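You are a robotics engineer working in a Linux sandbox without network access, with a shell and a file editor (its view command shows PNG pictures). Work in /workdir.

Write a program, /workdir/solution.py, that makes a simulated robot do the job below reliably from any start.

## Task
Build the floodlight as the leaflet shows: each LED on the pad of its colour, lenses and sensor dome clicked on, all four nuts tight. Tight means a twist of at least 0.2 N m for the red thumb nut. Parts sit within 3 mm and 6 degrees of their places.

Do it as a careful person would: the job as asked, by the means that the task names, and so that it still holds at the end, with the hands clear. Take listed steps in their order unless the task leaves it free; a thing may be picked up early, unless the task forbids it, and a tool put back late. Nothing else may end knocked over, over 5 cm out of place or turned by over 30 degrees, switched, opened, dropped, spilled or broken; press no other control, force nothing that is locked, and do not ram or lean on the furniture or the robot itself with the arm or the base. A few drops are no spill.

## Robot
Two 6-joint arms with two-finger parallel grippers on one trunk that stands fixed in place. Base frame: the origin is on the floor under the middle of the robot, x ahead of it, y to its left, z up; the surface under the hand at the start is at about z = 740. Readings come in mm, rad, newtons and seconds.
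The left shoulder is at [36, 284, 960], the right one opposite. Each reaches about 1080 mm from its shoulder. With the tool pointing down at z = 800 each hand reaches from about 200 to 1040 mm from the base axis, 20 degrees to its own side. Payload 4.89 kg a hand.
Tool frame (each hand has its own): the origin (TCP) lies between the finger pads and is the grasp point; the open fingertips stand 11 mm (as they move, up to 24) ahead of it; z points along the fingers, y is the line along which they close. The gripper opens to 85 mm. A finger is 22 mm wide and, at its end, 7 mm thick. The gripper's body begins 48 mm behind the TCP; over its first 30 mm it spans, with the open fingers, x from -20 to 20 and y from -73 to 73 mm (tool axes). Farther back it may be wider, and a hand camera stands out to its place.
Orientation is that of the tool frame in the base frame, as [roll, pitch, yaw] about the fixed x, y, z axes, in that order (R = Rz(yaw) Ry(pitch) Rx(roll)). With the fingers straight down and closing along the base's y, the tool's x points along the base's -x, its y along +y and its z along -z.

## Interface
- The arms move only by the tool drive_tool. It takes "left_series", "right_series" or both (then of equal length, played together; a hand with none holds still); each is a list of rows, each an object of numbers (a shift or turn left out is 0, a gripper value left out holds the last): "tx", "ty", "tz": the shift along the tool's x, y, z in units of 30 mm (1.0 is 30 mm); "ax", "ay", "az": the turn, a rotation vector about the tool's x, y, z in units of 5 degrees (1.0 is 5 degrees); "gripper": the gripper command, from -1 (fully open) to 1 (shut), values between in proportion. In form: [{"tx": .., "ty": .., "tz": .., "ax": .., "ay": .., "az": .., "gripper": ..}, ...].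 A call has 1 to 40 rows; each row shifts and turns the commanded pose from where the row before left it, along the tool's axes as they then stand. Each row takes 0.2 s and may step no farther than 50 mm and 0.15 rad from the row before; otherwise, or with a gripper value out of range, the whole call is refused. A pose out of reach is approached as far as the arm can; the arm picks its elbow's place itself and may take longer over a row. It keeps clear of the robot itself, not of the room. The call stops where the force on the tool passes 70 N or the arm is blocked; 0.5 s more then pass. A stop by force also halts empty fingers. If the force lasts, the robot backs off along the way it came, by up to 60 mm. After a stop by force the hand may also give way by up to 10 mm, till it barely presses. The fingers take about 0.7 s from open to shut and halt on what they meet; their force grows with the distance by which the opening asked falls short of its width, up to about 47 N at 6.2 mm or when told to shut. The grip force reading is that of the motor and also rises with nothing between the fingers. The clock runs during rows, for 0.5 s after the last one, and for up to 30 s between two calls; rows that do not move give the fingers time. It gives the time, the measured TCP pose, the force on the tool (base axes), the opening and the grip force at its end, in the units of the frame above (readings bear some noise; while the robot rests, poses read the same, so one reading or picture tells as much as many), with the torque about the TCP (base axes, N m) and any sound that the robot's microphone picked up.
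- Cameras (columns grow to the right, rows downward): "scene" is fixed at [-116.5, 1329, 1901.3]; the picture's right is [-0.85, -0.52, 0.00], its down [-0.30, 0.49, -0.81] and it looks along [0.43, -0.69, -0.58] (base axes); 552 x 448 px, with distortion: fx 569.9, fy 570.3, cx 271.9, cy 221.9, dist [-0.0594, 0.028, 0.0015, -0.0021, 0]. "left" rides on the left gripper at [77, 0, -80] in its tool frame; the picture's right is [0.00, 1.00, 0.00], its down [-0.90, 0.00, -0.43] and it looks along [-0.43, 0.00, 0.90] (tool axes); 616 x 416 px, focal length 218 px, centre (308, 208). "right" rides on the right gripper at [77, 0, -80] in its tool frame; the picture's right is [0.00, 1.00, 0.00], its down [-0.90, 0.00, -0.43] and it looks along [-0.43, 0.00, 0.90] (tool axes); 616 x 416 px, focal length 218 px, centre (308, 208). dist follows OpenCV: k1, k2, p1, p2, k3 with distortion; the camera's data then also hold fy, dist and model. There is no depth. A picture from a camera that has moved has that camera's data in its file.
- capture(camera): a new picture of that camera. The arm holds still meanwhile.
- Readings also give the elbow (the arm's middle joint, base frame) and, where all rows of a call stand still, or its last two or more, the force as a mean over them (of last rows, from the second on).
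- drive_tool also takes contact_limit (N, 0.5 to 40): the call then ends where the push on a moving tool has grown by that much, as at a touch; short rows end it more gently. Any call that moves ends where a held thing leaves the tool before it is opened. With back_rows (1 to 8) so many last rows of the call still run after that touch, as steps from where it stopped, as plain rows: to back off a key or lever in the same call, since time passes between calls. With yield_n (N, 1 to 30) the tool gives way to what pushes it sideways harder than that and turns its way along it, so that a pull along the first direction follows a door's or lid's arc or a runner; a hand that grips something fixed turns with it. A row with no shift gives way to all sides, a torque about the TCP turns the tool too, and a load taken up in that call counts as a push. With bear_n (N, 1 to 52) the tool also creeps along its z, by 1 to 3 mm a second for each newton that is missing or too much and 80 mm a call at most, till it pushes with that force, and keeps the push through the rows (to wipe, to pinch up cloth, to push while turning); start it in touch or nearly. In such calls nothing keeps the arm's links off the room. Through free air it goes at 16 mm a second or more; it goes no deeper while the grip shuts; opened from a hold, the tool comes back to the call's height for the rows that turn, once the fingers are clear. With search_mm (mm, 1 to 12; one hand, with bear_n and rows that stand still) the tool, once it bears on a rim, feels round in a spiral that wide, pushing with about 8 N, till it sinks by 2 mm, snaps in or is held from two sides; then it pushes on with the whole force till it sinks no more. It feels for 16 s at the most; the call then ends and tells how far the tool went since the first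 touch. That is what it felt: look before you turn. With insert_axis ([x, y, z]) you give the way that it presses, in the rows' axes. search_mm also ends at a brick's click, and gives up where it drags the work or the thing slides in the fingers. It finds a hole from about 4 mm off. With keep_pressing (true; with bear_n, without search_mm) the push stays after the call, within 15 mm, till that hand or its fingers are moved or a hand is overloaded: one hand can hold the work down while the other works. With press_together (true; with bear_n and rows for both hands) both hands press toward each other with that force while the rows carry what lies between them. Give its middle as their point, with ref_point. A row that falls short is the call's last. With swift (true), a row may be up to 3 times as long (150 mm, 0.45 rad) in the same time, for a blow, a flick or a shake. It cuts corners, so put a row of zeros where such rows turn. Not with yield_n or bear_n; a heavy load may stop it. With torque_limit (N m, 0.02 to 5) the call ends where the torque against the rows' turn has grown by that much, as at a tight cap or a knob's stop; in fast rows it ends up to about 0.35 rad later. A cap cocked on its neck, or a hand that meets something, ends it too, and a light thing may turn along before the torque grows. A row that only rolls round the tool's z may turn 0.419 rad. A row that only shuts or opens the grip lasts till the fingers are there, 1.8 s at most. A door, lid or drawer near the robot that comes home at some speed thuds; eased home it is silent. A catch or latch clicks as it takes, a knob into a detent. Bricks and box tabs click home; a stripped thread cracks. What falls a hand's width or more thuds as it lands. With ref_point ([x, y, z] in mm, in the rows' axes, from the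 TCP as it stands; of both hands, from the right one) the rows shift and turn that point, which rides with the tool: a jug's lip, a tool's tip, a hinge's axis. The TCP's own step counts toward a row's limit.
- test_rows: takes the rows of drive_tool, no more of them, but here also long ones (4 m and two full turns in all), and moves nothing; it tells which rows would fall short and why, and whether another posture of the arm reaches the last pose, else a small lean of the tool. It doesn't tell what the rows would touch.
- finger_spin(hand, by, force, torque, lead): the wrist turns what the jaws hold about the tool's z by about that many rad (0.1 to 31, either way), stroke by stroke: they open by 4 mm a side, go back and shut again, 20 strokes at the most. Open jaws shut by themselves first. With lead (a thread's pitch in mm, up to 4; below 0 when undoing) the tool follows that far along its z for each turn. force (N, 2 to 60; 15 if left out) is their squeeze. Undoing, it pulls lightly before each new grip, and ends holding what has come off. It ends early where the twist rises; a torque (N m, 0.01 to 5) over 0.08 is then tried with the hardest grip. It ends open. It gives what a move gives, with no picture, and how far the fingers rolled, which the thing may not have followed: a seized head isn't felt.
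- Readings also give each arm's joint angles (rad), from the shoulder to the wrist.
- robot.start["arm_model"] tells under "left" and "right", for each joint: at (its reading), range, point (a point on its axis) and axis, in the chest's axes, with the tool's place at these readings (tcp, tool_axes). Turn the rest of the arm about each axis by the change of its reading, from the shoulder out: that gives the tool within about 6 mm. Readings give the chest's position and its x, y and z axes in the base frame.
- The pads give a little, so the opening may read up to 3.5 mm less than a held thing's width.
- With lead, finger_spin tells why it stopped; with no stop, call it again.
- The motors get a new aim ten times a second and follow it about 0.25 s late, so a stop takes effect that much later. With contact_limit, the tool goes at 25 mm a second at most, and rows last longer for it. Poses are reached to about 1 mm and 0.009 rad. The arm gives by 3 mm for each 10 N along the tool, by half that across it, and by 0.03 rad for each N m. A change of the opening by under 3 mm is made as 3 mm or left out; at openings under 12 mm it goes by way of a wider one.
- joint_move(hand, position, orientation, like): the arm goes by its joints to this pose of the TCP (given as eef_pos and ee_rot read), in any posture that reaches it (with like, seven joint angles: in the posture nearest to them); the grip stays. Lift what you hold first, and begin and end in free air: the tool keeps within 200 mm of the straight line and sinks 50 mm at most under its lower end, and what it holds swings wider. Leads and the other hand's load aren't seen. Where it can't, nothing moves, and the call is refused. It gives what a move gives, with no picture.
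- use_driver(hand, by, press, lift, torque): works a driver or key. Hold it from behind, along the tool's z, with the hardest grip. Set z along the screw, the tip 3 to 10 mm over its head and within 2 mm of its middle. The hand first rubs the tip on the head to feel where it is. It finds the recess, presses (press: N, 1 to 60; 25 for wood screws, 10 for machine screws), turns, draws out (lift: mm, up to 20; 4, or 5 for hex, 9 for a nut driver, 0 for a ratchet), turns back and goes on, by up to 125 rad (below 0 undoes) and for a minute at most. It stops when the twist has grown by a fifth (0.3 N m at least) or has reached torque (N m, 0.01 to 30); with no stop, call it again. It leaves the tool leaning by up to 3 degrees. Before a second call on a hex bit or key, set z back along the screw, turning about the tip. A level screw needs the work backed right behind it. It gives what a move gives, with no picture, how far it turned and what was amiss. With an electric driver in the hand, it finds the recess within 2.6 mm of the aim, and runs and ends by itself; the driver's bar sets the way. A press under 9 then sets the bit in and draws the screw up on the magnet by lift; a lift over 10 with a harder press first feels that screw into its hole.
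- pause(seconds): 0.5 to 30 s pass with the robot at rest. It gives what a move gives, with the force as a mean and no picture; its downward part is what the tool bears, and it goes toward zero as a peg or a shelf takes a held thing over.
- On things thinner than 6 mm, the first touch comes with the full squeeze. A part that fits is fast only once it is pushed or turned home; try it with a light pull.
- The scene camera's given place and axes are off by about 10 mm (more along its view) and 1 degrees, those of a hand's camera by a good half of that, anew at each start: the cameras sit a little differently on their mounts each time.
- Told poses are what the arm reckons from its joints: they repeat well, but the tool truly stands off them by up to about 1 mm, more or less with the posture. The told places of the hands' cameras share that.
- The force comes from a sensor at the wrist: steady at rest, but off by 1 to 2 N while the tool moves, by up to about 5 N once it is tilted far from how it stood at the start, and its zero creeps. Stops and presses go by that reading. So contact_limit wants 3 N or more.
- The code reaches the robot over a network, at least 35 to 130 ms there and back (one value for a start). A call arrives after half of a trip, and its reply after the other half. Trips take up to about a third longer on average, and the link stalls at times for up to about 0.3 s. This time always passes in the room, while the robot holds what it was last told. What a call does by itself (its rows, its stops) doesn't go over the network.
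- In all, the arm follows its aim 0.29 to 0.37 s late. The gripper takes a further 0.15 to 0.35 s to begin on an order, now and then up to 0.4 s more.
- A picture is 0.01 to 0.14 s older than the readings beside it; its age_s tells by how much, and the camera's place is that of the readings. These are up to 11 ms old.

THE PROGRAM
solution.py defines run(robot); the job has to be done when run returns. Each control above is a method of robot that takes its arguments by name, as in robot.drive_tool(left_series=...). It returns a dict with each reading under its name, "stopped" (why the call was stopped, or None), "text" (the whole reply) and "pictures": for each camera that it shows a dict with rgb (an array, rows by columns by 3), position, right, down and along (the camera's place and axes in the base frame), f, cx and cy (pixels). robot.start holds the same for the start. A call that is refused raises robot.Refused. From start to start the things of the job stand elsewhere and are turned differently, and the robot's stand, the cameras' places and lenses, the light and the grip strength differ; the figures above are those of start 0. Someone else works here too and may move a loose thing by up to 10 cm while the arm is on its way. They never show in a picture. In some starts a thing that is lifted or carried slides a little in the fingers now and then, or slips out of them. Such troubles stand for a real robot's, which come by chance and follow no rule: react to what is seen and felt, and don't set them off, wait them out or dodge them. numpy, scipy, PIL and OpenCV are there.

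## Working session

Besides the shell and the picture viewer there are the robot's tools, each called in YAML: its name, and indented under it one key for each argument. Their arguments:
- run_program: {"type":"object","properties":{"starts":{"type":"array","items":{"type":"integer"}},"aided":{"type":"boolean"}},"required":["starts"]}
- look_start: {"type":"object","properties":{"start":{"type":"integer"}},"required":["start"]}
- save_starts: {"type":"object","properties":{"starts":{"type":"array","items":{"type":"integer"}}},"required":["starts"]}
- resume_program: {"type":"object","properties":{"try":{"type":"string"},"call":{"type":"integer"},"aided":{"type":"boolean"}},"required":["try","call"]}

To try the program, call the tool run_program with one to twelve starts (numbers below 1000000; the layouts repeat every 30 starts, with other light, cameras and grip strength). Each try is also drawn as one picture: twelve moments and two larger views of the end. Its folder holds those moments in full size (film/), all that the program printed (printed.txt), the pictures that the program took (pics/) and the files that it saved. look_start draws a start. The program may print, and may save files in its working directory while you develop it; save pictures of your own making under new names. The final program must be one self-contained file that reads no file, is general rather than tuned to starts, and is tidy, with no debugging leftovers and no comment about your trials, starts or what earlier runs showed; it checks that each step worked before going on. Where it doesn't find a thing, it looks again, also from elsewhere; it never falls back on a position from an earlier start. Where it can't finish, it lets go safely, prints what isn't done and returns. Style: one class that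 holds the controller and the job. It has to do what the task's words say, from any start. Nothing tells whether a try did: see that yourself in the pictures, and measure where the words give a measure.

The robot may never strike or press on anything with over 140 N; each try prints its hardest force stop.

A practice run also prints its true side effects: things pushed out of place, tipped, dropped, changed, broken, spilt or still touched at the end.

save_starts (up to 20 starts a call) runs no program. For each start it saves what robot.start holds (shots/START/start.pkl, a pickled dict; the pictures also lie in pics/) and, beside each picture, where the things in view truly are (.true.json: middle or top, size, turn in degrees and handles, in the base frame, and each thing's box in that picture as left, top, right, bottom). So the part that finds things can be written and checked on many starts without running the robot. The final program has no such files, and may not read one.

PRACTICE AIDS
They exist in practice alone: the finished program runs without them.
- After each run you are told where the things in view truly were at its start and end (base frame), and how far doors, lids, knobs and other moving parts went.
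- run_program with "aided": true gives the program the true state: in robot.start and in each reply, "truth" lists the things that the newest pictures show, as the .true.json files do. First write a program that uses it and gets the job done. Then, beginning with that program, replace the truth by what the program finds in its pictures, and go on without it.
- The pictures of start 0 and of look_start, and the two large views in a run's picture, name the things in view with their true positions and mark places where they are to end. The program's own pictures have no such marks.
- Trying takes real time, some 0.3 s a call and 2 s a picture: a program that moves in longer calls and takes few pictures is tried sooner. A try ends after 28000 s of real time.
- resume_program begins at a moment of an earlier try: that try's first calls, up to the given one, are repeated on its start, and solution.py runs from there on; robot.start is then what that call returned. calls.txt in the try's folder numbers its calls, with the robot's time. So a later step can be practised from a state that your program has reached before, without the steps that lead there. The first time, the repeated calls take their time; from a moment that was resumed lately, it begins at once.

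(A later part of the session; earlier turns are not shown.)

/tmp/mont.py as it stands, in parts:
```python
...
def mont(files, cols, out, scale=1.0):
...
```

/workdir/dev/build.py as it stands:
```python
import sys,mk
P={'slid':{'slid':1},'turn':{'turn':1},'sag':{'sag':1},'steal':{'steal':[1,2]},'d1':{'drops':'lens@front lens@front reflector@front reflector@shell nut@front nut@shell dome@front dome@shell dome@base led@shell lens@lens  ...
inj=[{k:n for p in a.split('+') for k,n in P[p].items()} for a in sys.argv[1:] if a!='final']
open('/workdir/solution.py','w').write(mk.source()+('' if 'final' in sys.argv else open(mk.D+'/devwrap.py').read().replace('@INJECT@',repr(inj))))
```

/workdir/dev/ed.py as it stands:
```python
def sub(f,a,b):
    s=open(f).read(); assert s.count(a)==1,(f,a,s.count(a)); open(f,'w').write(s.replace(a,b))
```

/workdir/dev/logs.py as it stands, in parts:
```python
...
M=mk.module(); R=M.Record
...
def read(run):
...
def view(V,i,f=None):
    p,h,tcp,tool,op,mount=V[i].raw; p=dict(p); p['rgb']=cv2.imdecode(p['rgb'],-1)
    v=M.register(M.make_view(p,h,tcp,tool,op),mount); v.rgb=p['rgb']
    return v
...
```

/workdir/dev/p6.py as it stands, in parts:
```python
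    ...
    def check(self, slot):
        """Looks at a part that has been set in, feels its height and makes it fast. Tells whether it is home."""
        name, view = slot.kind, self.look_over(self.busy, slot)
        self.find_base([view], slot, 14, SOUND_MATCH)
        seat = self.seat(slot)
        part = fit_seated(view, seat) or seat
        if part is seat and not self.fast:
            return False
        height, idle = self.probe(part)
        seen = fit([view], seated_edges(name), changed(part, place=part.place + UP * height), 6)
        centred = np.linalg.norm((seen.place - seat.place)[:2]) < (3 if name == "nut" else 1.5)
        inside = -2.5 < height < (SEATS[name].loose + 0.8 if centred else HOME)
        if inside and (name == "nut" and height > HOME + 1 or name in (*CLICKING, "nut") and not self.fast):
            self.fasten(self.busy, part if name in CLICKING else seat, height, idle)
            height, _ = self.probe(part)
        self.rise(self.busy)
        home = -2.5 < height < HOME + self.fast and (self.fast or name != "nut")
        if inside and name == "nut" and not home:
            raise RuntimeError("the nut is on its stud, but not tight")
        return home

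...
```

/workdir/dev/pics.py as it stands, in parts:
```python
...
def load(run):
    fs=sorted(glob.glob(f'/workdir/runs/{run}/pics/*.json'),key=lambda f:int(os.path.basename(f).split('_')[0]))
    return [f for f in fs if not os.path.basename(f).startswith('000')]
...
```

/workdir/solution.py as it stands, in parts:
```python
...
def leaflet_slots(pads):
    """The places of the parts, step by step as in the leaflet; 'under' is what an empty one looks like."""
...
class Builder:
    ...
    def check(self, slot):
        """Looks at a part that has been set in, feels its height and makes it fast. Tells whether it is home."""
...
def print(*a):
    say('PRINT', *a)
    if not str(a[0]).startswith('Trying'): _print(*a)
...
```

```bash
cd /workdir/dev && export OMP_NUM_THREADS=1 OPENBLAS_NUM_THREADS=1 && cat > t_chk.py <<'E'
import numpy as np,logs
from logs import M,R
V,F=logs.read('040_start232')
class B(M.Builder):
    def __init__(s,k,fast,hs):
        s.k=k; s.fast=fast; s.hs=hs; s.busy='right'; s.base=R(place=np.array([799.17,17.08,740.]),yaw=0.0); s.slots=M.leaflet_slots(['cool','warm','cool','warm'])
    def look_over(s,h,slot): return logs.view(V,s.k)
    def find_base(s,*a): return True
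    def probe(s,p): print(' probe',vars(p)); return s.hs.pop(0),0
    def rise(s,h): pass
    def fasten(s,h,p,height,idle): print(' fasten',vars(p),height); s.fast=True
for k in (193,200,219):
    b=B(k,False,[6.3,0.4]); print(k,b.check([x for x in b.slots if x.kind=='nut'][0]))
b=B(220,False,[]); print('empty',b.check([x for x in b.slots if x.kind=='nut'][3]))
E
python t_chk.py; python build.py final; python -m pyflakes ../solution.py 2>&1 | head; awk 'length>120' ../solution.py | wc -l; diff final_038.py ../solution.py; cp ../solution.py final_041.py
```

```text
 probe {'kind': 'nut', 'place': array([733.07, -52.58, 819.7 ]), 'yaw': np.float64(-1.9207325022999494e-08)}
 fasten {'kind': 'nut', 'place': array([731.17, -50.92, 819.7 ]), 'yaw': 0.0} 6.3
 probe {'kind': 'nut', 'place': array([733.07, -52.58, 819.7 ]), 'yaw': np.float64(-1.9207325022999494e-08)}
193 True
 probe {'kind': 'nut', 'place': array([729.36, -51.58, 819.7 ]), 'yaw': np.float64(1.2616023771060482e-08)}
 fasten {'kind': 'nut', 'place': array([731.17, -50.92, 819.7 ]), 'yaw': 0.0} 6.3
 probe {'kind': 'nut', 'place': array([729.36, -51.58, 819.7 ]), 'yaw': np.float64(1.2616023771060482e-08)}
200 True
 probe {'kind': 'nut', 'place': array([733.2 , -52.13, 819.7 ]), 'yaw': np.float64(-1.1190457877034541e-08)}
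 fasten {'kind': 'nut', 'place': array([731.17, -50.92, 819.7 ]), 'yaw': 0.0} 6.3
 probe {'kind': 'nut', 'place': array([733.2 , -52.13, 819.7 ]), 'yaw': np.float64(-1.1190457877034541e-08)}
219 True
empty False
python3.13: No module named pyflakes
0
489a490,499
> def fit_seated(view, seat):
>     """The part that a view shows at a seat, or None. A nut may still stand high on its stud."""
>     for lift in (0.0, 6.0) if seat.kind == "nut" else (0.0,):
>         guess = changed(seat, place=seat.place + UP * lift)
>         seen = fit([view], seated_edges(seat.kind), guess, 10, 0.1 if KINDS[seat.kind].square else 0.0)
>         if seen.score > SOUND_MATCH:
>             return changed(seat, place=seen.place - UP * lift, yaw=seen.yaw)
>     return None
> 
> 
1218c1228
<     def press(self, hand, idle, forces, **options):
---
>     def press(self, hand, idle, forces):
1223,1225c1233,1240
<                 self.drive(hand, [{}] * 4, bear_n=force, **options)
<         if options:
<             self.aim[hand] = self.frame(hand)
---
>                 self.drive(hand, [{}] * 4, bear_n=force)
>         self.ease(hand, idle)
>         self.check_load(hand)
> 
>     def feel_round(self, hand, idle):
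>         """Feels round for the way into a seat. Tells whether the load has sunk into it or is caught in it."""
>         self.drive(hand, [{}] * 4, bear_n=10, search_mm=3)
>         caught, self.aim[hand] = self.stopped_by("held from two sides"), self.frame(hand)
1227a1243
>         return caught
1648c1664,1667
<         """Lets the load down on its seat, feels for the way in if it rests too high, and lets go."""
---
>         """Lets the load down on its seat, feels for the way in if it rests too high, and lets go.
> 
>         A load that is caught in its seat with the hand still too high has slid in the fingers.
>         """
1659,1663c1678,1683
<         for options in ({}, {"search_mm": 3}):
<             if inside < height < fits.entry:
<                 self.press(hand, idle, [10], **options)
<                 height = self.pose(hand)[2] - pose[2]
<         if not (-3 < height < inside + 1.5 or self.fast):
---
>         if inside < height < fits.entry:
>             self.press(hand, idle, [10])
>             height = self.pose(hand)[2] - pose[2]
>         caught = inside < height < fits.entry and not self.fast and self.feel_round(hand, idle)
>         down = -3 < self.pose(hand)[2] - pose[2] < inside + 1.5
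>         if not (down or caught or self.fast):
1668c1688
<         if name == "nut":
---
>         if name == "nut" and down:
1707,1711c1727,1729
<         part = seat = self.seat(slot)
<         seen = fit([view], seated_edges(name), seat, 10, 0.1 if KINDS[name].square else 0.0)
<         if seen.score > SOUND_MATCH:
<             part = changed(seen, kind=name)
<         elif not self.fast:
---
>         seat = self.seat(slot)
>         part = fit_seated(view, seat) or seat
>         if part is seat and not self.fast:
```

```bash
cd /workdir/dev && python - <<'E'
from ed import sub
sub('p6.py','(3 if name == "nut" else 1.5)','(5 if name == "nut" else 1.5)')
E
python build.py final && cp ../solution.py final_041.py && python -c "
import importlib.util as u; s=u.spec_from_file_location('s','/workdir/solution.py'); m=u.module_from_spec(s); s.loader.exec_module(m); print(m.run)"
```

```text
<function run at 0x7f53c6dfc4a0>
```

run_program:
  starts: [240,241,242,243,244,245,246,247,248,249]

```text
start 240: the program ran to its end; ended at 1822 s after 696 calls; force stops 0; side effects: none; picture: runs/041_start240/film.png
truly, at the start (base frame, mm): warm flood led middle [532.0, -12.0, 746.0], turned 114.0 degrees; flood reflector middle [831.0, 483.0, 756.0], turned 98.0 degrees; cool flood led middle [637.0, 283.0, 746.0], turned -105.0 degrees; flood reflector middle [743.0, 453.0, 756.0], turned 120.0 degrees; warm flood led middle [422.0, -175.0, 746.0], turned -83.0 degrees; flood reflector middle [525.0, 71.0, 756.0], turned -35.0 degrees; cool flood led middle [550.0, -102.0, 746.0], turned -117.0 degrees; flood reflector middle [506.0, 292.0, 756.0], turned 80.0 degrees; floodlight shell middle [813.0, 237.0, 763.0], turned -68.0 degrees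; floodlight front middle [795.0, -215.0, 748.0], turned -90.0 degrees; flood lens middle [637.0, -250.0, 745.0], turned 28.0 degrees; red thumb nut middle [615.0, 375.0, 747.0], turned 108.0 degrees; flood lens middle [430.0, -109.0, 745.0], turned 87.0 degrees; red thumb nut middle [602.0, 209.0, 747.0], turned -15.0 degrees; flood lens middle [750.0, -371.0, 745.0], turned -92.0 degrees; red thumb nut middle [786.0, -453.0, 747.0], turned 96.0 degrees
truly, at the end (base frame, mm): warm flood led middle [736.0, -21.0, 776.0], turned 90.0 degrees; flood reflector middle [665.0, 51.0, 791.0], turned 84.0 degrees; cool flood led middle [664.0, -21.0, 776.0], turned -90.0 degrees; flood reflector middle [664.0, -22.0, 791.0], turned 104.0 degrees; warm flood led middle [664.0, 51.0, 776.0], turned -180.0 degrees; flood reflector middle [736.0, -22.0, 791.0], turned -12.0 degrees; cool flood led middle [736.0, 50.0, 776.0], turned -90.0 degrees; flood reflector middle [737.0, 50.0, 791.0], turned 79.0 degrees; floodlight shell middle [700.0, 14.0, 793.0], turned -90.0 degrees; floodlight front middle [701.0, 14.0, 824.0], turned -90.0 degrees; flood lens middle [736.0, -22.0, 810.0], turned 29.0 degrees; red thumb nut middle [768.0, 83.0, 827.0], turned 81.0 degrees; flood lens middle [737.0, 50.0, 810.0], turned 65.0 degrees; red thumb nut middle [768.0, -53.0, 827.0], turned -26.0 degrees; flood lens middle [665.0, 51.0, 810.0], turned -84.0 degrees; red thumb nut middle [632.0, 83.0, 827.0], turned 113.0 degrees
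The floodlight is built.

start 241: the program ran to its end; ended at 1854 s after 686 calls; force stops 0; side effects: none; picture: runs/041_start241/film.png
truly, at the start (base frame, mm): warm flood led middle [580.0, 85.0, 746.0], turned -135.0 degrees; flood reflector middle [532.0, 184.0, 756.0], turned 59.0 degrees; cool flood led middle [443.0, 170.0, 746.0], turned -1.0 degrees; flood reflector middle [644.0, 454.0, 756.0], turned 114.0 degrees; warm flood led middle [590.0, -54.0, 746.0], turned -89.0 degrees; flood reflector middle [679.0, 223.0, 756.0], turned 147.0 degrees; cool flood led middle [468.0, 36.0, 746.0], turned -98.0 degrees; flood reflector middle [886.0, 413.0, 756.0], turned 94.0 degrees; floodlight shell middle [845.0, 245.0, 763.0], turned -90.0 degrees; floodlight front middle [829.0, -230.0, 748.0], turned -99.0 degrees; flood lens middle [609.0, -143.0, 745.0], turned 16.0 degrees; red thumb nut middle [697.0, 352.0, 747.0], turned 54.0 degrees; flood lens middle [527.0, -148.0, 745.0], turned 6.0 degrees; red thumb nut middle [594.0, 315.0, 747.0], turned 101.0 degrees; flood lens middle [566.0, -369.0, 745.0], turned -157.0 degrees; red thumb nut middle [833.0, -398.0, 747.0], turned 107.0 degrees
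truly, at the end (base frame, mm): flood reflector middle [787.0, 51.0, 791.0], turned 74.0 degrees; cool flood led middle [714.0, -21.0, 776.0], turned 0.0 degrees; flood reflector middle [715.0, 51.0, 791.0], turned 100.0 degrees; warm flood led middle [714.0, 51.0, 776.0], turned -90.0 degrees; flood reflector middle [786.0, -22.0, 791.0], turned 155.0 degrees; flood reflector middle [715.0, -21.0, 791.0], turned 85.0 degrees; floodlight shell middle [750.0, 15.0, 793.0], turned -90.0 degrees; floodlight front middle [750.0, 15.0, 824.0], turned -90.0 degrees; flood lens middle [786.0, -22.0, 810.0], turned 1.0 degrees; red thumb nut middle [682.0, -53.0, 827.0], turned 30.0 degrees; flood lens middle [787.0, 51.0, 810.0], turned -9.0 degrees; red thumb nut middle [818.0, 83.0, 827.0], turned 83.0 degrees; flood lens middle [715.0, -21.0, 810.0], turned -149.0 degrees; red thumb nut middle [682.0, 83.0, 827.0], turned 90.0 degrees; flood lens middle [715.0, 51.0, 810.0], turned 23.0 degrees; red thumb nut middle [818.0, -53.0, 827.0], turned -65.0 degrees
The floodlight is built.

start 242: the program ran to its end; ended at 1742 s after 644 calls; force stops 0; side effects: none; picture: runs/041_start242/film.png
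truly, at the start (base frame, mm): warm flood led middle [517.0, 62.0, 746.0], turned -61.0 degrees; flood reflector middle [643.0, 257.0, 756.0], turned -105.0 degrees; cool flood led middle [599.0, 152.0, 746.0], turned -110.0 degrees; flood reflector middle [487.0, 324.0, 756.0], turned 84.0 degrees; warm flood led middle [847.0, -39.0, 746.0], turned -115.0 degrees; flood reflector middle [489.0, 160.0, 756.0], turned -60.0 degrees; cool flood led middle [513.0, -13.0, 746.0], turned -175.0 degrees; flood reflector middle [619.0, 355.0, 756.0], turned 165.0 degrees; floodlight shell middle [784.0, 243.0, 763.0], turned -89.0 degrees; floodlight front middle [795.0, -215.0, 748.0], turned -90.0 degrees; flood lens middle [545.0, -240.0, 745.0], turned -30.0 degrees; red thumb nut middle [801.0, 425.0, 747.0], turned -81.0 degrees; flood lens middle [628.0, -300.0, 745.0], turned 71.0 degrees; red thumb nut middle [714.0, 381.0, 747.0], turned 33.0 degrees; flood lens middle [650.0, -138.0, 745.0], turned -133.0 degrees; red thumb nut middle [587.0, -389.0, 747.0], turned 173.0 degrees
truly, at the end (base frame, mm): flood reflector middle [735.0, -22.0, 791.0], turned -105.0 degrees; cool flood led middle [736.0, 51.0, 776.0], turned -90.0 degrees; flood reflector middle [663.0, 52.0, 791.0], turned 78.0 degrees; warm flood led middle [663.0, 51.0, 776.0], turned -90.0 degrees; flood reflector middle [736.0, 51.0, 791.0], turned -45.0 degrees; cool flood led middle [663.0, -21.0, 776.0], turned 180.0 degrees; flood reflector middle [663.0, -20.0, 791.0], turned 158.0 degrees; floodlight shell middle [699.0, 15.0, 793.0], turned -90.0 degrees; floodlight front middle [700.0, 15.0, 824.0], turned -90.0 degrees; flood lens middle [736.0, 51.0, 810.0], turned -36.0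 degrees; red thumb nut middle [632.0, 83.0, 827.0], turned -108.0 degrees; flood lens middle [663.0, -20.0, 810.0], turned 72.0 degrees; red thumb nut middle [768.0, 83.0, 827.0], turned -3.0 degrees; flood lens middle [735.0, -22.0, 810.0], turned -96.0 degrees; red thumb nut middle [631.0, -53.0, 827.0], turned 170.0 degrees; flood lens middle [663.0, 52.0, 810.0], turned -14.0 degrees
The floodlight is built.

start 243: the program ran to its end; ended at 2158 s after 824 calls; force stops 0; side effects: none; picture: runs/041_start243/film.png
truly, at the start (base frame, mm): warm flood led middle [787.0, -116.0, 746.0], turned 126.0 degrees; flood reflector middle [656.0, 23.0, 756.0], turned -47.0 degrees; cool flood led middle [872.0, 422.0, 746.0], turned 137.0 degrees; flood reflector middle [987.0, 91.0, 756.0], turned 47.0 degrees; warm flood led middle [604.0, 113.0, 746.0], turned 152.0 degrees; flood reflector middle [983.0, 433.0, 756.0], turned -115.0 degrees; cool flood led middle [597.0, -144.0, 746.0], turned -13.0 degrees; flood reflector middle [682.0, 165.0, 756.0], turned -67.0 degrees; floodlight shell middle [907.0, 238.0, 763.0], turned -96.0 degrees; floodlight front middle [932.0, -208.0, 748.0], turned -90.0 degrees; flood lens middle [688.0, -228.0, 745.0], turned -30.0 degrees; red thumb nut middle [642.0, 290.0, 747.0], turned -59.0 degrees; flood lens middle [972.0, -363.0, 745.0], turned -141.0 degrees; red thumb nut middle [762.0, 452.0, 747.0], turned 70.0 degrees; flood lens middle [714.0, -66.0, 745.0], turned 177.0 degrees; red thumb nut middle [704.0, -129.0, 747.0], turned -114.0 degrees
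truly, at the end (base frame, mm): warm flood led middle [777.0, 52.0, 776.0], turned 180.0 degrees; flood reflector middle [848.0, -19.0, 791.0], turned -25.0 degrees; cool flood led middle [777.0, -20.0, 776.0], turned 90.0 degrees; flood reflector middle [777.0, 52.0, 791.0], turned 93.0 degrees; flood reflector middle [778.0, -20.0, 791.0], turned -116.0 degrees; flood reflector middle [849.0, 51.0, 791.0], turned -61.0 degrees; floodlight shell middle [813.0, 17.0, 793.0], turned -90.0 degrees; floodlight front middle [812.0, 17.0, 824.0], turned -91.0 degrees; flood lens middle [849.0, 51.0, 810.0], turned 15.0 degrees; red thumb nut middle [881.0, 84.0, 827.0], turned -74.0 degrees; flood lens middle [777.0, 52.0, 810.0], turned -134.0 degrees; red thumb nut middle [745.0, 85.0, 827.0], turned 33.0 degrees; flood lens middle [848.0, -19.0, 810.0], turned -160.0 degrees; red thumb nut middle [880.0, -52.0, 827.0], turned -144.0 degrees; flood lens middle [778.0, -20.0, 810.0], turned 59.0 degrees; red thumb nut middle [744.0, -51.0, 827.0], turned -108.0 degrees
Trying again: the warm part is not where it was.
The floodlight is built.

start 244: the program ran to its end; ended at 1984 s after 747 calls; force stops 0; side effects: none; picture: runs/041_start244/film.png
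truly, at the start (base frame, mm): warm flood led middle [838.0, 18.0, 746.0], turned 19.0 degrees; flood reflector middle [434.0, 55.0, 756.0], turned -108.0 degrees; cool flood led middle [574.0, 213.0, 746.0], turned 95.0 degrees; flood reflector middle [628.0, 503.0, 756.0], turned -66.0 degrees; warm flood led middle [608.0, -126.0, 746.0], turned -123.0 degrees; flood reflector middle [402.0, 202.0, 756.0], turned 99.0 degrees; cool flood led middle [383.0, -91.0, 746.0], turned -158.0 degrees; flood reflector middle [537.0, 111.0, 756.0], turned 80.0 degrees; floodlight shell middle [720.0, 286.0, 763.0], turned -92.0 degrees; floodlight front middle [764.0, -189.0, 748.0], turned -82.0 degrees; flood lens middle [536.0, 18.0, 745.0], turned 70.0 degrees; red thumb nut middle [603.0, 374.0, 747.0], turned 176.0 degrees; flood lens middle [500.0, -234.0, 745.0], turned -8.0 degrees; red thumb nut middle [784.0, 432.0, 747.0], turned 9.0 degrees; flood lens middle [843.0, -458.0, 745.0], turned -54.0 degrees; red thumb nut middle [600.0, -432.0, 747.0], turned 76.0 degrees
truly, at the end (base frame, mm): warm flood led middle [736.0, -20.0, 776.0], turned 0.0 degrees; flood reflector middle [736.0, 52.0, 791.0], turned -78.0 degrees; cool flood led middle [736.0, 52.0, 776.0], turned 90.0 degrees; flood reflector middle [663.0, 52.0, 791.0], turned -87.0 degrees; warm flood led middle [664.0, 52.0, 776.0], turned -180.0 degrees; flood reflector middle [664.0, -21.0, 791.0], turned 115.0 degrees; cool flood led middle [664.0, -21.0, 776.0], turned -180.0 degrees; flood reflector middle [736.0, -20.0, 791.0], turned 44.0 degrees; floodlight shell middle [700.0, 15.0, 793.0], turned -89.0 degrees; floodlight front middle [700.0, 16.0, 824.0], turned -90.0 degrees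; flood lens middle [736.0, -20.0, 810.0], turned 101.0 degrees; red thumb nut middle [767.0, 84.0, 827.0], turned 152.0 degrees; flood lens middle [664.0, -21.0, 810.0], turned -13.0 degrees; red thumb nut middle [632.0, -53.0, 827.0], turned -31.0 degrees; flood lens middle [663.0, 52.0, 810.0], turned -8.0 degrees; red thumb nut middle [631.0, 83.0, 827.0], turned 83.0 degrees
Trying again: the lens part is not where it was.
The floodlight is built.

start 245: the program ran to its end; ended at 2025 s after 779 calls; force stops 0; side effects: none; picture: runs/041_start245/film.png
truly, at the start (base frame, mm): warm flood led middle [724.0, -228.0, 746.0], turned -140.0 degrees; flood reflector middle [660.0, 240.0, 756.0], turned -162.0 degrees; cool flood led middle [606.0, 326.0, 746.0], turned 41.0 degrees; flood reflector middle [995.0, 442.0, 756.0], turned 73.0 degrees; warm flood led middle [615.0, 109.0, 746.0], turned -67.0 degrees; flood reflector middle [712.0, 83.0, 756.0], turned -2.0 degrees; cool flood led middle [985.0, 67.0, 746.0], turned -143.0 degrees; flood reflector middle [812.0, 109.0, 756.0], turned -115.0 degrees; floodlight shell middle [945.0, 195.0, 763.0], turned -90.0 degrees; floodlight front middle [902.0, -242.0, 748.0], turned -75.0 degrees; flood lens middle [882.0, -411.0, 745.0], turned -164.0 degrees; red thumb nut middle [715.0, 359.0, 747.0], turned -144.0 degrees; flood lens middle [558.0, -179.0, 745.0], turned 161.0 degrees; red thumb nut middle [951.0, 338.0, 747.0], turned -69.0 degrees; flood lens middle [638.0, -114.0, 745.0], turned -65.0 degrees; red thumb nut middle [1008.0, -488.0, 747.0], turned 91.0 degrees
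truly, at the end (base frame, mm): warm flood led middle [767.0, 1.0, 776.0], turned 180.0 degrees; flood reflector middle [767.0, -71.0, 791.0], turned -155.0 degrees; cool flood led middle [840.0, 1.0, 776.0], turned 0.0 degrees; flood reflector middle [767.0, 1.0, 791.0], turned 58.0 degrees; warm flood led middle [839.0, -71.0, 776.0], turned -90.0 degrees; flood reflector middle [840.0, -71.0, 791.0], turned -77.0 degrees; cool flood led middle [767.0, -71.0, 776.0], turned -90.0 degrees; flood reflector middle [840.0, 0.0, 791.0], turned -100.0 degrees; floodlight shell middle [803.0, -35.0, 793.0], turned -90.0 degrees; floodlight front middle [804.0, -35.0, 824.0], turned -91.0 degrees; flood lens middle [767.0, 1.0, 810.0], turned -156.0 degrees; red thumb nut middle [872.0, 32.0, 827.0], turned -155.0 degrees; flood lens middle [840.0, 0.0, 810.0], turned 145.0 degrees; red thumb nut middle [736.0, 33.0, 827.0], turned -95.0 degrees; flood lens middle [840.0, -71.0, 810.0], turned -80.0 degrees; red thumb nut middle [871.0, -104.0, 827.0], turned 96.0 degrees
Trying again: the reflector part is not where it was.
The floodlight is built.

start 246: the program ran to its end; ended at 1851 s after 710 calls; force stops 0; side effects: none; picture: runs/041_start246/film.png
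truly, at the start (base frame, mm): warm flood led middle [544.0, 13.0, 746.0], turned -98.0 degrees; flood reflector middle [657.0, 171.0, 756.0], turned 28.0 degrees; cool flood led middle [656.0, -40.0, 746.0], turned 112.0 degrees; flood reflector middle [671.0, 322.0, 756.0], turned -126.0 degrees; warm flood led middle [650.0, -392.0, 746.0], turned 171.0 degrees; flood reflector middle [628.0, 73.0, 756.0], turned -97.0 degrees; cool flood led middle [578.0, -148.0, 746.0], turned -152.0 degrees; flood reflector middle [900.0, 333.0, 756.0], turned 162.0 degrees; floodlight shell middle [877.0, 175.0, 763.0], turned -90.0 degrees; floodlight front middle [821.0, -307.0, 748.0], turned -95.0 degrees; flood lens middle [671.0, -253.0, 745.0], turned -68.0 degrees; red thumb nut middle [668.0, 240.0, 747.0], turned -132.0 degrees; flood lens middle [786.0, -572.0, 745.0], turned -41.0 degrees; red thumb nut middle [570.0, 103.0, 747.0], turned -178.0 degrees; flood lens middle [656.0, -128.0, 745.0], turned -63.0 degrees; red thumb nut middle [681.0, -457.0, 747.0], turned -100.0 degrees
truly, at the end (base frame, mm): flood reflector middle [837.0, -49.0, 791.0], turned -10.0 degrees; flood reflector middle [764.0, -121.0, 791.0], turned -125.0 degrees; flood reflector middle [837.0, -120.0, 791.0], turned -127.0 degrees; cool flood led middle [764.0, -121.0, 776.0], turned 180.0 degrees; flood reflector middle [763.0, -49.0, 791.0], turned 163.0 degrees; floodlight shell middle [800.0, -85.0, 793.0], turned -90.0 degrees; floodlight front middle [800.0, -85.0, 824.0], turned -90.0 degrees; flood lens middle [837.0, -49.0, 810.0], turned -68.0 degrees; red thumb nut middle [732.0, -153.0, 827.0], turned -150.0 degrees; flood lens middle [763.0, -49.0, 810.0],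 turned -3.0 degrees; red thumb nut middle [868.0, -17.0, 827.0], turned 126.0 degrees; flood lens middle [837.0, -120.0, 810.0], turned -78.0 degrees; red thumb nut middle [732.0, -17.0, 827.0], turned -103.0 degrees; flood lens middle [764.0, -121.0, 810.0], turned 149.0 degrees; red thumb nut middle [868.0, -153.0, 827.0], turned 124.0 degrees; sensor dome middle [800.0, -85.0, 832.0], turned -171.0 degrees
The floodlight is built.

start 247: the program ran to its end; ended at 1747 s after 652 calls; force stops 0; side effects: none; picture: runs/041_start247/film.png
truly, at the start (base frame, mm): warm flood led middle [574.0, 56.0, 746.0], turned -117.0 degrees; flood reflector middle [538.0, 232.0, 756.0], turned -7.0 degrees; cool flood led middle [509.0, 21.0, 746.0], turned 12.0 degrees; flood reflector middle [634.0, 175.0, 756.0], turned 177.0 degrees; warm flood led middle [463.0, -164.0, 746.0], turned 147.0 degrees; flood reflector middle [839.0, -20.0, 756.0], turned 133.0 degrees; cool flood led middle [568.0, -90.0, 746.0], turned -135.0 degrees; flood reflector middle [923.0, 297.0, 756.0], turned -63.0 degrees; floodlight shell middle [786.0, 183.0, 763.0], turned -89.0 degrees; floodlight front middle [765.0, -249.0, 748.0], turned -92.0 degrees; flood lens middle [566.0, -187.0, 745.0], turned -43.0 degrees; red thumb nut middle [587.0, 114.0, 747.0], turned -99.0 degrees; flood lens middle [680.0, -408.0, 745.0], turned 138.0 degrees; red thumb nut middle [740.0, 342.0, 747.0], turned -88.0 degrees; flood lens middle [555.0, -301.0, 745.0], turned -43.0 degrees; red thumb nut middle [513.0, -397.0, 747.0], turned 30.0 degrees
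truly, at the end (base frame, mm): warm flood led middle [664.0, 1.0, 776.0], turned -90.0 degrees; flood reflector middle [665.0, -70.0, 791.0], turned 1.0 degrees; cool flood led middle [664.0, -70.0, 776.0], turned 0.0 degrees; flood reflector middle [736.0, 1.0, 791.0], turned -175.0 degrees; warm flood led middle [736.0, -71.0, 776.0], turned 180.0 degrees; flood reflector middle [736.0, -70.0, 791.0], turned 118.0 degrees; cool flood led middle [736.0, 1.0, 776.0], turned -90.0 degrees; flood reflector middle [663.0, 0.0, 791.0], turned -62.0 degrees; floodlight shell middle [700.0, -34.0, 793.0], turned -90.0 degrees; floodlight front middle [700.0, -35.0, 824.0], turned -90.0 degrees; flood lens middle [736.0, -70.0, 810.0], turned -52.0 degrees; red thumb nut middle [768.0, -103.0, 827.0], turned -98.0 degrees; flood lens middle [665.0, -70.0, 810.0], turned 154.0 degrees; red thumb nut middle [768.0, 33.0, 827.0], turned -116.0 degrees; flood lens middle [736.0, 1.0, 810.0], turned -42.0 degrees; red thumb nut middle [632.0, -103.0, 827.0], turned 28.0 degrees
The floodlight is built.

start 248: the program ran to its end; ended at 1826 s after 701 calls; force stops 0; side effects: none; picture: runs/041_start248/film.png
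truly, at the start (base frame, mm): warm flood led middle [490.0, 90.0, 746.0], turned -176.0 degrees; flood reflector middle [496.0, 246.0, 756.0], turned -123.0 degrees; cool flood led middle [666.0, -381.0, 746.0], turned -144.0 degrees; flood reflector middle [541.0, -85.0, 756.0], turned 170.0 degrees; warm flood led middle [616.0, -295.0, 746.0], turned -60.0 degrees; flood reflector middle [883.0, 312.0, 756.0], turned -68.0 degrees; cool flood led middle [609.0, -45.0, 746.0], turned -113.0 degrees; flood reflector middle [641.0, 275.0, 756.0], turned -79.0 degrees; floodlight shell middle [738.0, 115.0, 763.0], turned 96.0 degrees; floodlight front middle [800.0, -283.0, 748.0], turned -93.0 degrees; flood lens middle [671.0, -464.0, 745.0], turned -40.0 degrees; red thumb nut middle [597.0, 207.0, 747.0], turned -88.0 degrees; flood lens middle [774.0, -440.0, 745.0], turned -94.0 degrees; red thumb nut middle [460.0, 5.0, 747.0], turned -154.0 degrees; flood lens middle [543.0, -235.0, 745.0], turned 89.0 degrees; red thumb nut middle [623.0, -140.0, 747.0], turned -86.0 degrees
truly, at the end (base frame, mm): warm flood led middle [714.0, -49.0, 776.0], turned -180.0 degrees; flood reflector middle [714.0, -49.0, 791.0], turned -115.0 degrees; flood reflector middle [786.0, -121.0, 791.0], turned 147.0 degrees; flood reflector middle [714.0, -120.0, 791.0], turned -71.0 degrees; flood reflector middle [786.0, -49.0, 791.0], turned -79.0 degrees; floodlight shell middle [750.0, -85.0, 793.0], turned 90.0 degrees; floodlight front middle [750.0, -85.0, 824.0], turned -90.0 degrees; flood lens middle [714.0, -120.0, 810.0], turned -24.0 degrees; red thumb nut middle [682.0, -17.0, 827.0], turned -101.0 degrees; flood lens middle [786.0, -49.0, 810.0], turned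 -79.0 degrees; red thumb nut middle [682.0, -153.0, 827.0], turned -142.0 degrees; flood lens middle [786.0, -121.0, 810.0], turned 81.0 degrees; red thumb nut middle [818.0, -153.0, 827.0], turned -100.0 degrees; flood lens middle [714.0, -49.0, 810.0], turned 7.0 degrees; red thumb nut middle [818.0, -17.0, 827.0], turned 172.0 degrees; sensor dome middle [750.0, -85.0, 832.0], turned 76.0 degrees
The floodlight is built.

start 249: the program ran to its end; ended at 1774 s after 656 calls; force stops 0; side effects: none; picture: runs/041_start249/film.png
truly, at the start (base frame, mm): warm flood led middle [560.0, 214.0, 746.0], turned -24.0 degrees; flood reflector middle [832.0, 379.0, 756.0], turned 156.0 degrees; cool flood led middle [382.0, -11.0, 746.0], turned -114.0 degrees; flood reflector middle [422.0, 190.0, 756.0], turned -38.0 degrees; warm flood led middle [519.0, 27.0, 746.0], turned -7.0 degrees; flood reflector middle [533.0, 432.0, 756.0], turned 87.0 degrees; cool flood led middle [540.0, -252.0, 746.0], turned 62.0 degrees; flood reflector middle [525.0, 312.0, 756.0], turned -75.0 degrees; floodlight shell middle [745.0, 245.0, 763.0], turned -90.0 degrees; floodlight front middle [745.0, -215.0, 748.0], turned -90.0 degrees; flood lens middle [375.0, -216.0, 745.0], turned 154.0 degrees; red thumb nut middle [591.0, 273.0, 747.0], turned 69.0 degrees; flood lens middle [587.0, -352.0, 745.0], turned -167.0 degrees; red thumb nut middle [761.0, 459.0, 747.0], turned 141.0 degrees; flood lens middle [570.0, -142.0, 745.0], turned -117.0 degrees; red thumb nut middle [481.0, -115.0, 747.0], turned -53.0 degrees
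truly, at the end (base frame, mm): warm flood led middle [614.0, 51.0, 776.0], turned 0.0 degrees; flood reflector middle [614.0, 51.0, 791.0], turned 135.0 degrees; cool flood led middle [686.0, 51.0, 776.0], turned -90.0 degrees; flood reflector middle [687.0, -21.0, 791.0], turned -23.0 degrees; warm flood led middle [686.0, -21.0, 776.0], turned 0.0 degrees; flood reflector middle [615.0, -21.0, 791.0], turned 72.0 degrees; cool flood led middle [614.0, -21.0, 776.0], turned 90.0 degrees; flood reflector middle [686.0, 50.0, 791.0], turned -75.0 degrees; floodlight shell middle [650.0, 15.0, 793.0], turned -90.0 degrees; floodlight front middle [651.0, 15.0, 824.0], turned -90.0 degrees; flood lens middle [686.0, 50.0, 810.0], turned 140.0 degrees; red thumb nut middle [718.0, 83.0, 827.0], turned 53.0 degrees; flood lens middle [615.0, -21.0, 810.0], turned -159.0 degrees; red thumb nut middle [582.0, 83.0, 827.0], turned 107.0 degrees; flood lens middle [687.0, -21.0, 810.0], turned -79.0 degrees; red thumb nut middle [718.0, -53.0, 827.0], turned -91.0 degrees
The floodlight is built.
```

```bash
cd /workdir; ls runs/041_start240/film | tail -4; ls runs/041_start240/pics | tail -4; ls runs/041_start240/pics | wc -l; cat dev/pics.py; cat dev/mont.py; tail -5 runs/041_start240/calls.txt | cut -c1-200; for s in runs/041_*; do echo $s $(grep -c finger_spin $s/calls.txt); done
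```

```text
08_925s.png
09_1214s.png
10_1428s.png
11_1822s.png
738_right.json
738_right.png
753_right.json
753_right.png
252
"""pics.py RUN a b = list tool poses of the pictures a..b ; pics.py RUN show i j k"""
import sys,glob,json,os,numpy as np,cv2
np.set_printoptions(precision=1,suppress=True)
def load(run):
    fs=sorted(glob.glob(f'/workdir/runs/{run}/pics/*.json'),key=lambda f:int(os.path.basename(f).split('_')[0]))
    return [f for f in fs if not os.path.basename(f).startswith('000')]
def tcp(f):
    j=json.load(open(f)); j=j.get('camera',j) if isinstance(j.get('camera'),dict) else j
    r,d,a,p=(np.array(j[k],float) for k in ('right','down','along','position'))
    x=-0.9*d-0.43*a; z=-0.43*d+0.9*a; x/=np.linalg.norm(x); z/=np.linalg.norm(z)
    return p-77*x+80*z,np.arctan2(-r[0],r[1]),np.arccos(-z[2])
if __name__=='__main__':
    fs=load(sys.argv[1])
    if sys.argv[2]=='show':
        ims=[cv2.imread(fs[int(i)][:-4]+'png') for i in sys.argv[3:]]
        for i,im in zip(sys.argv[3:],ims): cv2.putText(im,i,(5,25),0,0.8,(0,255,255),2)
        ims+=[ims[0]*0]*(len(ims)%2); cv2.imwrite('m.png',np.vstack([np.hstack(ims[k:k+2]) for k in range(0,len(ims),2)]))
    else:
        for i in range(int(sys.argv[2]),int(sys.argv[3])):
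            p,y,l=tcp(fs[i]); print(i,os.path.basename(fs[i])[:-5],p,'%.2f %.2f'%(y,l))
import cv2, numpy as np, sys
def mont(files, cols, out, scale=1.0):
    ims=[cv2.imread(f) if isinstance(f,str) else f for f in files]
    ims=[cv2.resize(i,None,fx=scale,fy=scale,interpolation=cv2.INTER_CUBIC if scale>1 else cv2.INTER_AREA) for i in ims]
    h=max(i.shape[0] for i in ims); w=max(i.shape[1] for i in ims)
    rows=(len(ims)+cols-1)//cols
    M=np.zeros((rows*h,cols*w,3),np.uint8)
    for k,i in enumerate(ims):
        r,c=divmod(k,cols); M[r*h:r*h+i.shape[0],c*w:c*w+i.shape[1]]=i
    cv2.imwrite(out,M)
692 1813.2 s drive_tool
693 1814.2 s drive_tool
694 1816.0 s drive_tool
695 1817.9 s drive_tool
696 1822.1 s drive_tool
runs/041_start240 12
runs/041_start241 12
runs/041_start242 12
runs/041_start243 12
runs/041_start244 12
runs/041_start245 12
runs/041_start246 12
runs/041_start247 12
runs/041_start248 12
runs/041_start249 12
```

```bash
cd /workdir/dev && export OMP_NUM_THREADS=1 && cat > t_end.py <<'E'
import sys,glob,json,re,numpy as np,cv2,pics
from mont import mont
def flat(f,c,z,half=110,sc=1.15):
    j=json.load(open(f)); j=j.get('camera',j) if isinstance(j.get('camera'),dict) else j
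    A=np.array([j[k] for k in ('right','down','along')],float); p=np.array(j['position'],float)
    o=np.arange(half,-half,-1/sc); g=np.stack([*np.meshgrid(c[0]+o,c[1]+o,indexing='ij'),np.full((len(o),)*2,z)],-1)
    l=(g-p)@A.T; uv=(l[...,:2]/l[...,2:]*j['f']+[j['cx'],j['cy']]).astype(np.float32)
    return cv2.remap(cv2.imread(f[:-4]+'png'),uv,None,cv2.INTER_CUBIC)
C={240:(700,14),241:(750,15),242:(700,15),243:(813,17),244:(700,15),245:(803,-35),246:(800,-85),247:(700,-35),248:(750,-85),249:(650,15)}
rows=[[],[],[]]
for s,c in C.items():
    fs=pics.load(f'041_start{s}'); over=[]
    for f in fs:
        p,y,l=pics.tcp(f)
        if abs(p[2]-900)<12 and np.all(np.abs(np.abs(p[:2]-c)-36)<12): over.append(f)
    def nled(f):
        im=flat(f,c,781).astype(float); n=0
        for dx in (-36,36):
            for dy in (-36,36):
                q=im[int((110-dx)*1.15)-3:int((110-dx)*1.15)+4,int((110-dy)*1.15)-3:int((110-dy)*1.15)+4].mean((0,1)); n+=1
        return n
    for r,(f,z) in zip(rows,((over[0],770),(over[8],780),(fs[-1],825))):
        im=flat(f,c,z); cv2.putText(im,str(s),(3,16),0,0.55,(0,0,255),2); r.append(im)
mont(rows[0][:5]+rows[1][:5]+rows[0][5:]+rows[1][5:],5,'m1.png'); mont(rows[2],5,'m2.png')
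mont([cv2.imread(sorted(glob.glob(f'/workdir/runs/041_start{s}/film/*.png'))[-1]) for s in C],4,'m3.png',0.7)
E
python t_end.py; python -c "
import cv2;print([cv2.imread(f'm{k}.png').shape for k in (1,2,3)])"
```

```text
[(1012, 1265, 3), (506, 1265, 3), (840, 1792, 3)]
```

View /workdir/dev/m1.png

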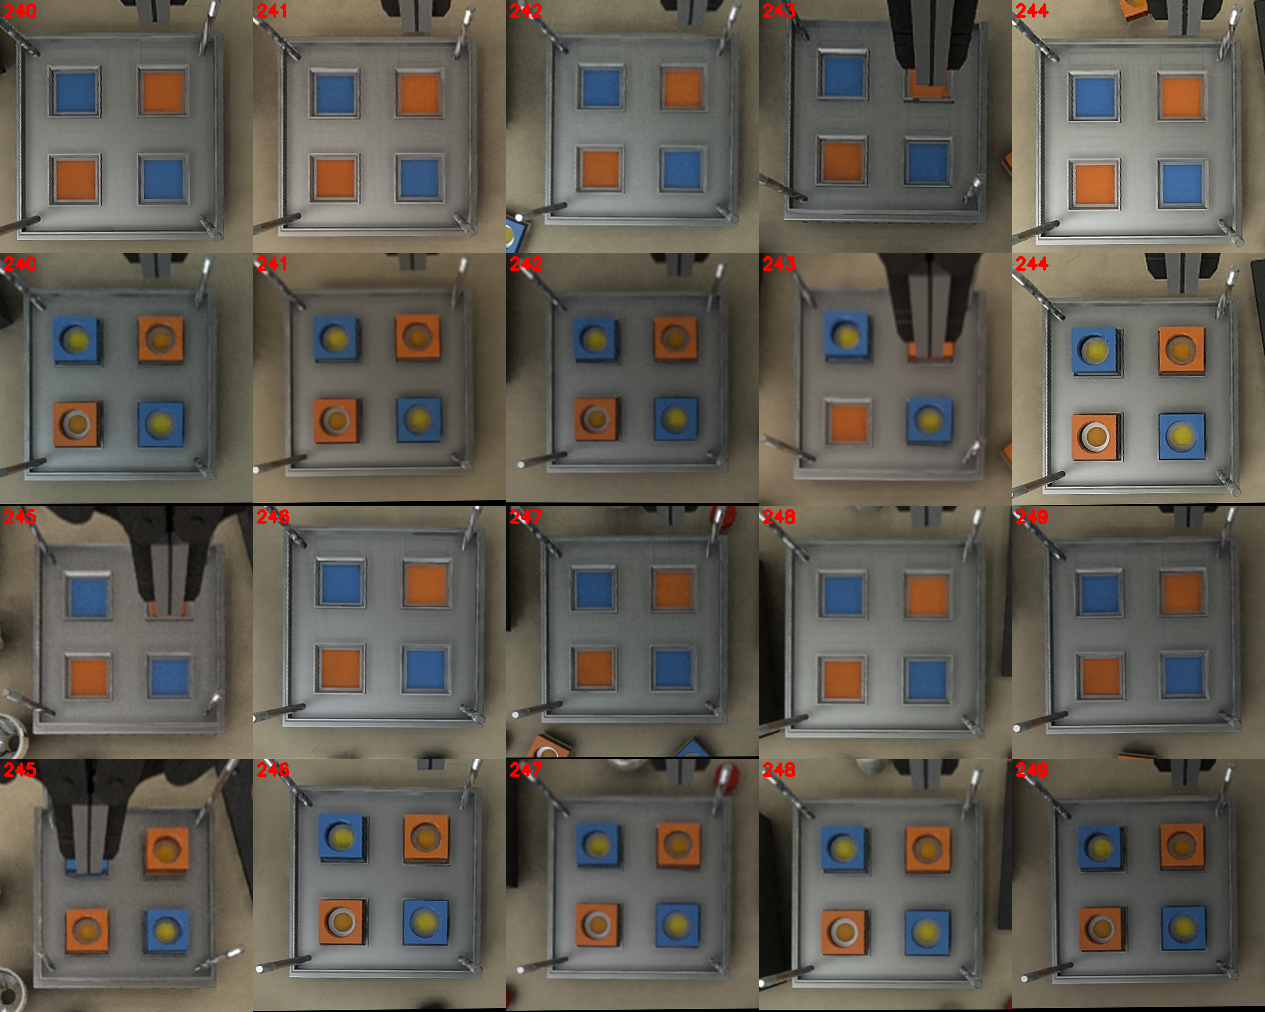

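View /workdir/dev/m2.png

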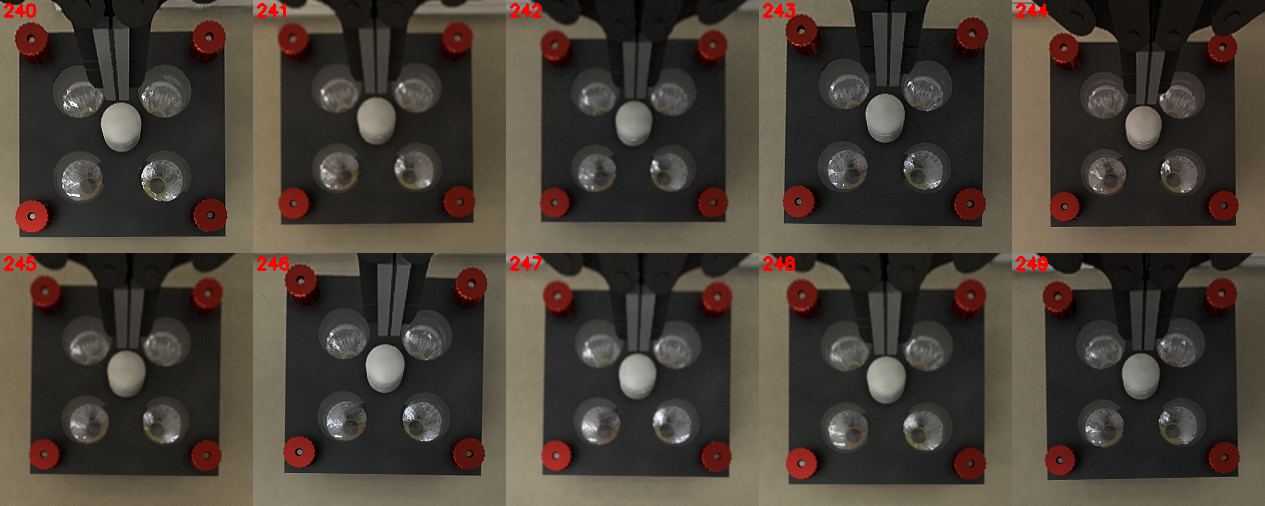

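View /workdir/dev/m3.png

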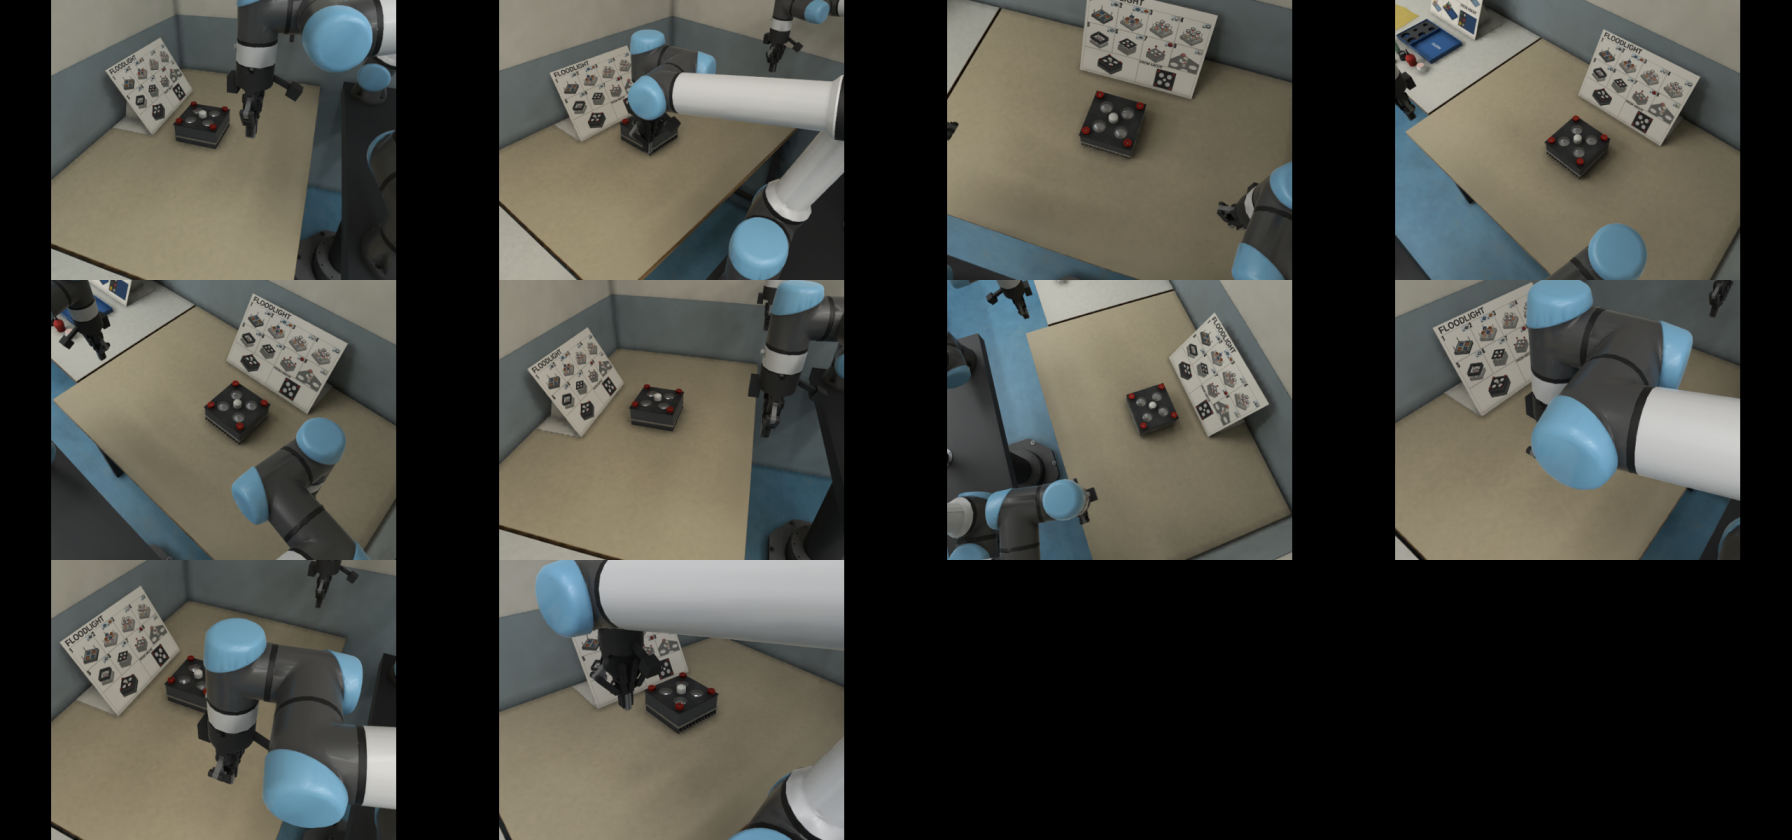

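```bash
cd /workdir && cmp solution.py runs/041_start249/solution.py && echo "same as tested"; grep -n -i "truth\|pickle\|imwrite\|debug\|trial\|start [0-9]\|\bopen(" solution.py; grep -c "^class " solution.py; awk 'length>120' solution.py | wc -l; python - <<'E'
import ast,re
s=open('solution.py').read(); t=ast.parse(s)
names=[n.name for n in ast.walk(t) if isinstance(n,ast.FunctionDef)]+[x.id for n in t.body if isinstance(n,ast.Assign) for g in n.targets for x in ast.walk(g) if isinstance(x,ast.Name)]
print('unused:',[n for n in names if len(re.findall(r'\b'+n+r'\b',s))<2])
E
cat runs/041_*/printed.txt | sort | uniq -c
```

```text
same as tested
723:            trial = rated(changed(best, middle=best.middle + step[:, :3],
725:            better = trial.score > best.score
727:                values[better] = getattr(trial, key)[better]
1
0
unused: ['__init__']
     10 The floodlight is built.
      1 Trying again: the lens part is not where it was.
      1 Trying again: the reflector part is not where it was.
      1 Trying again: the warm part is not where it was.
```

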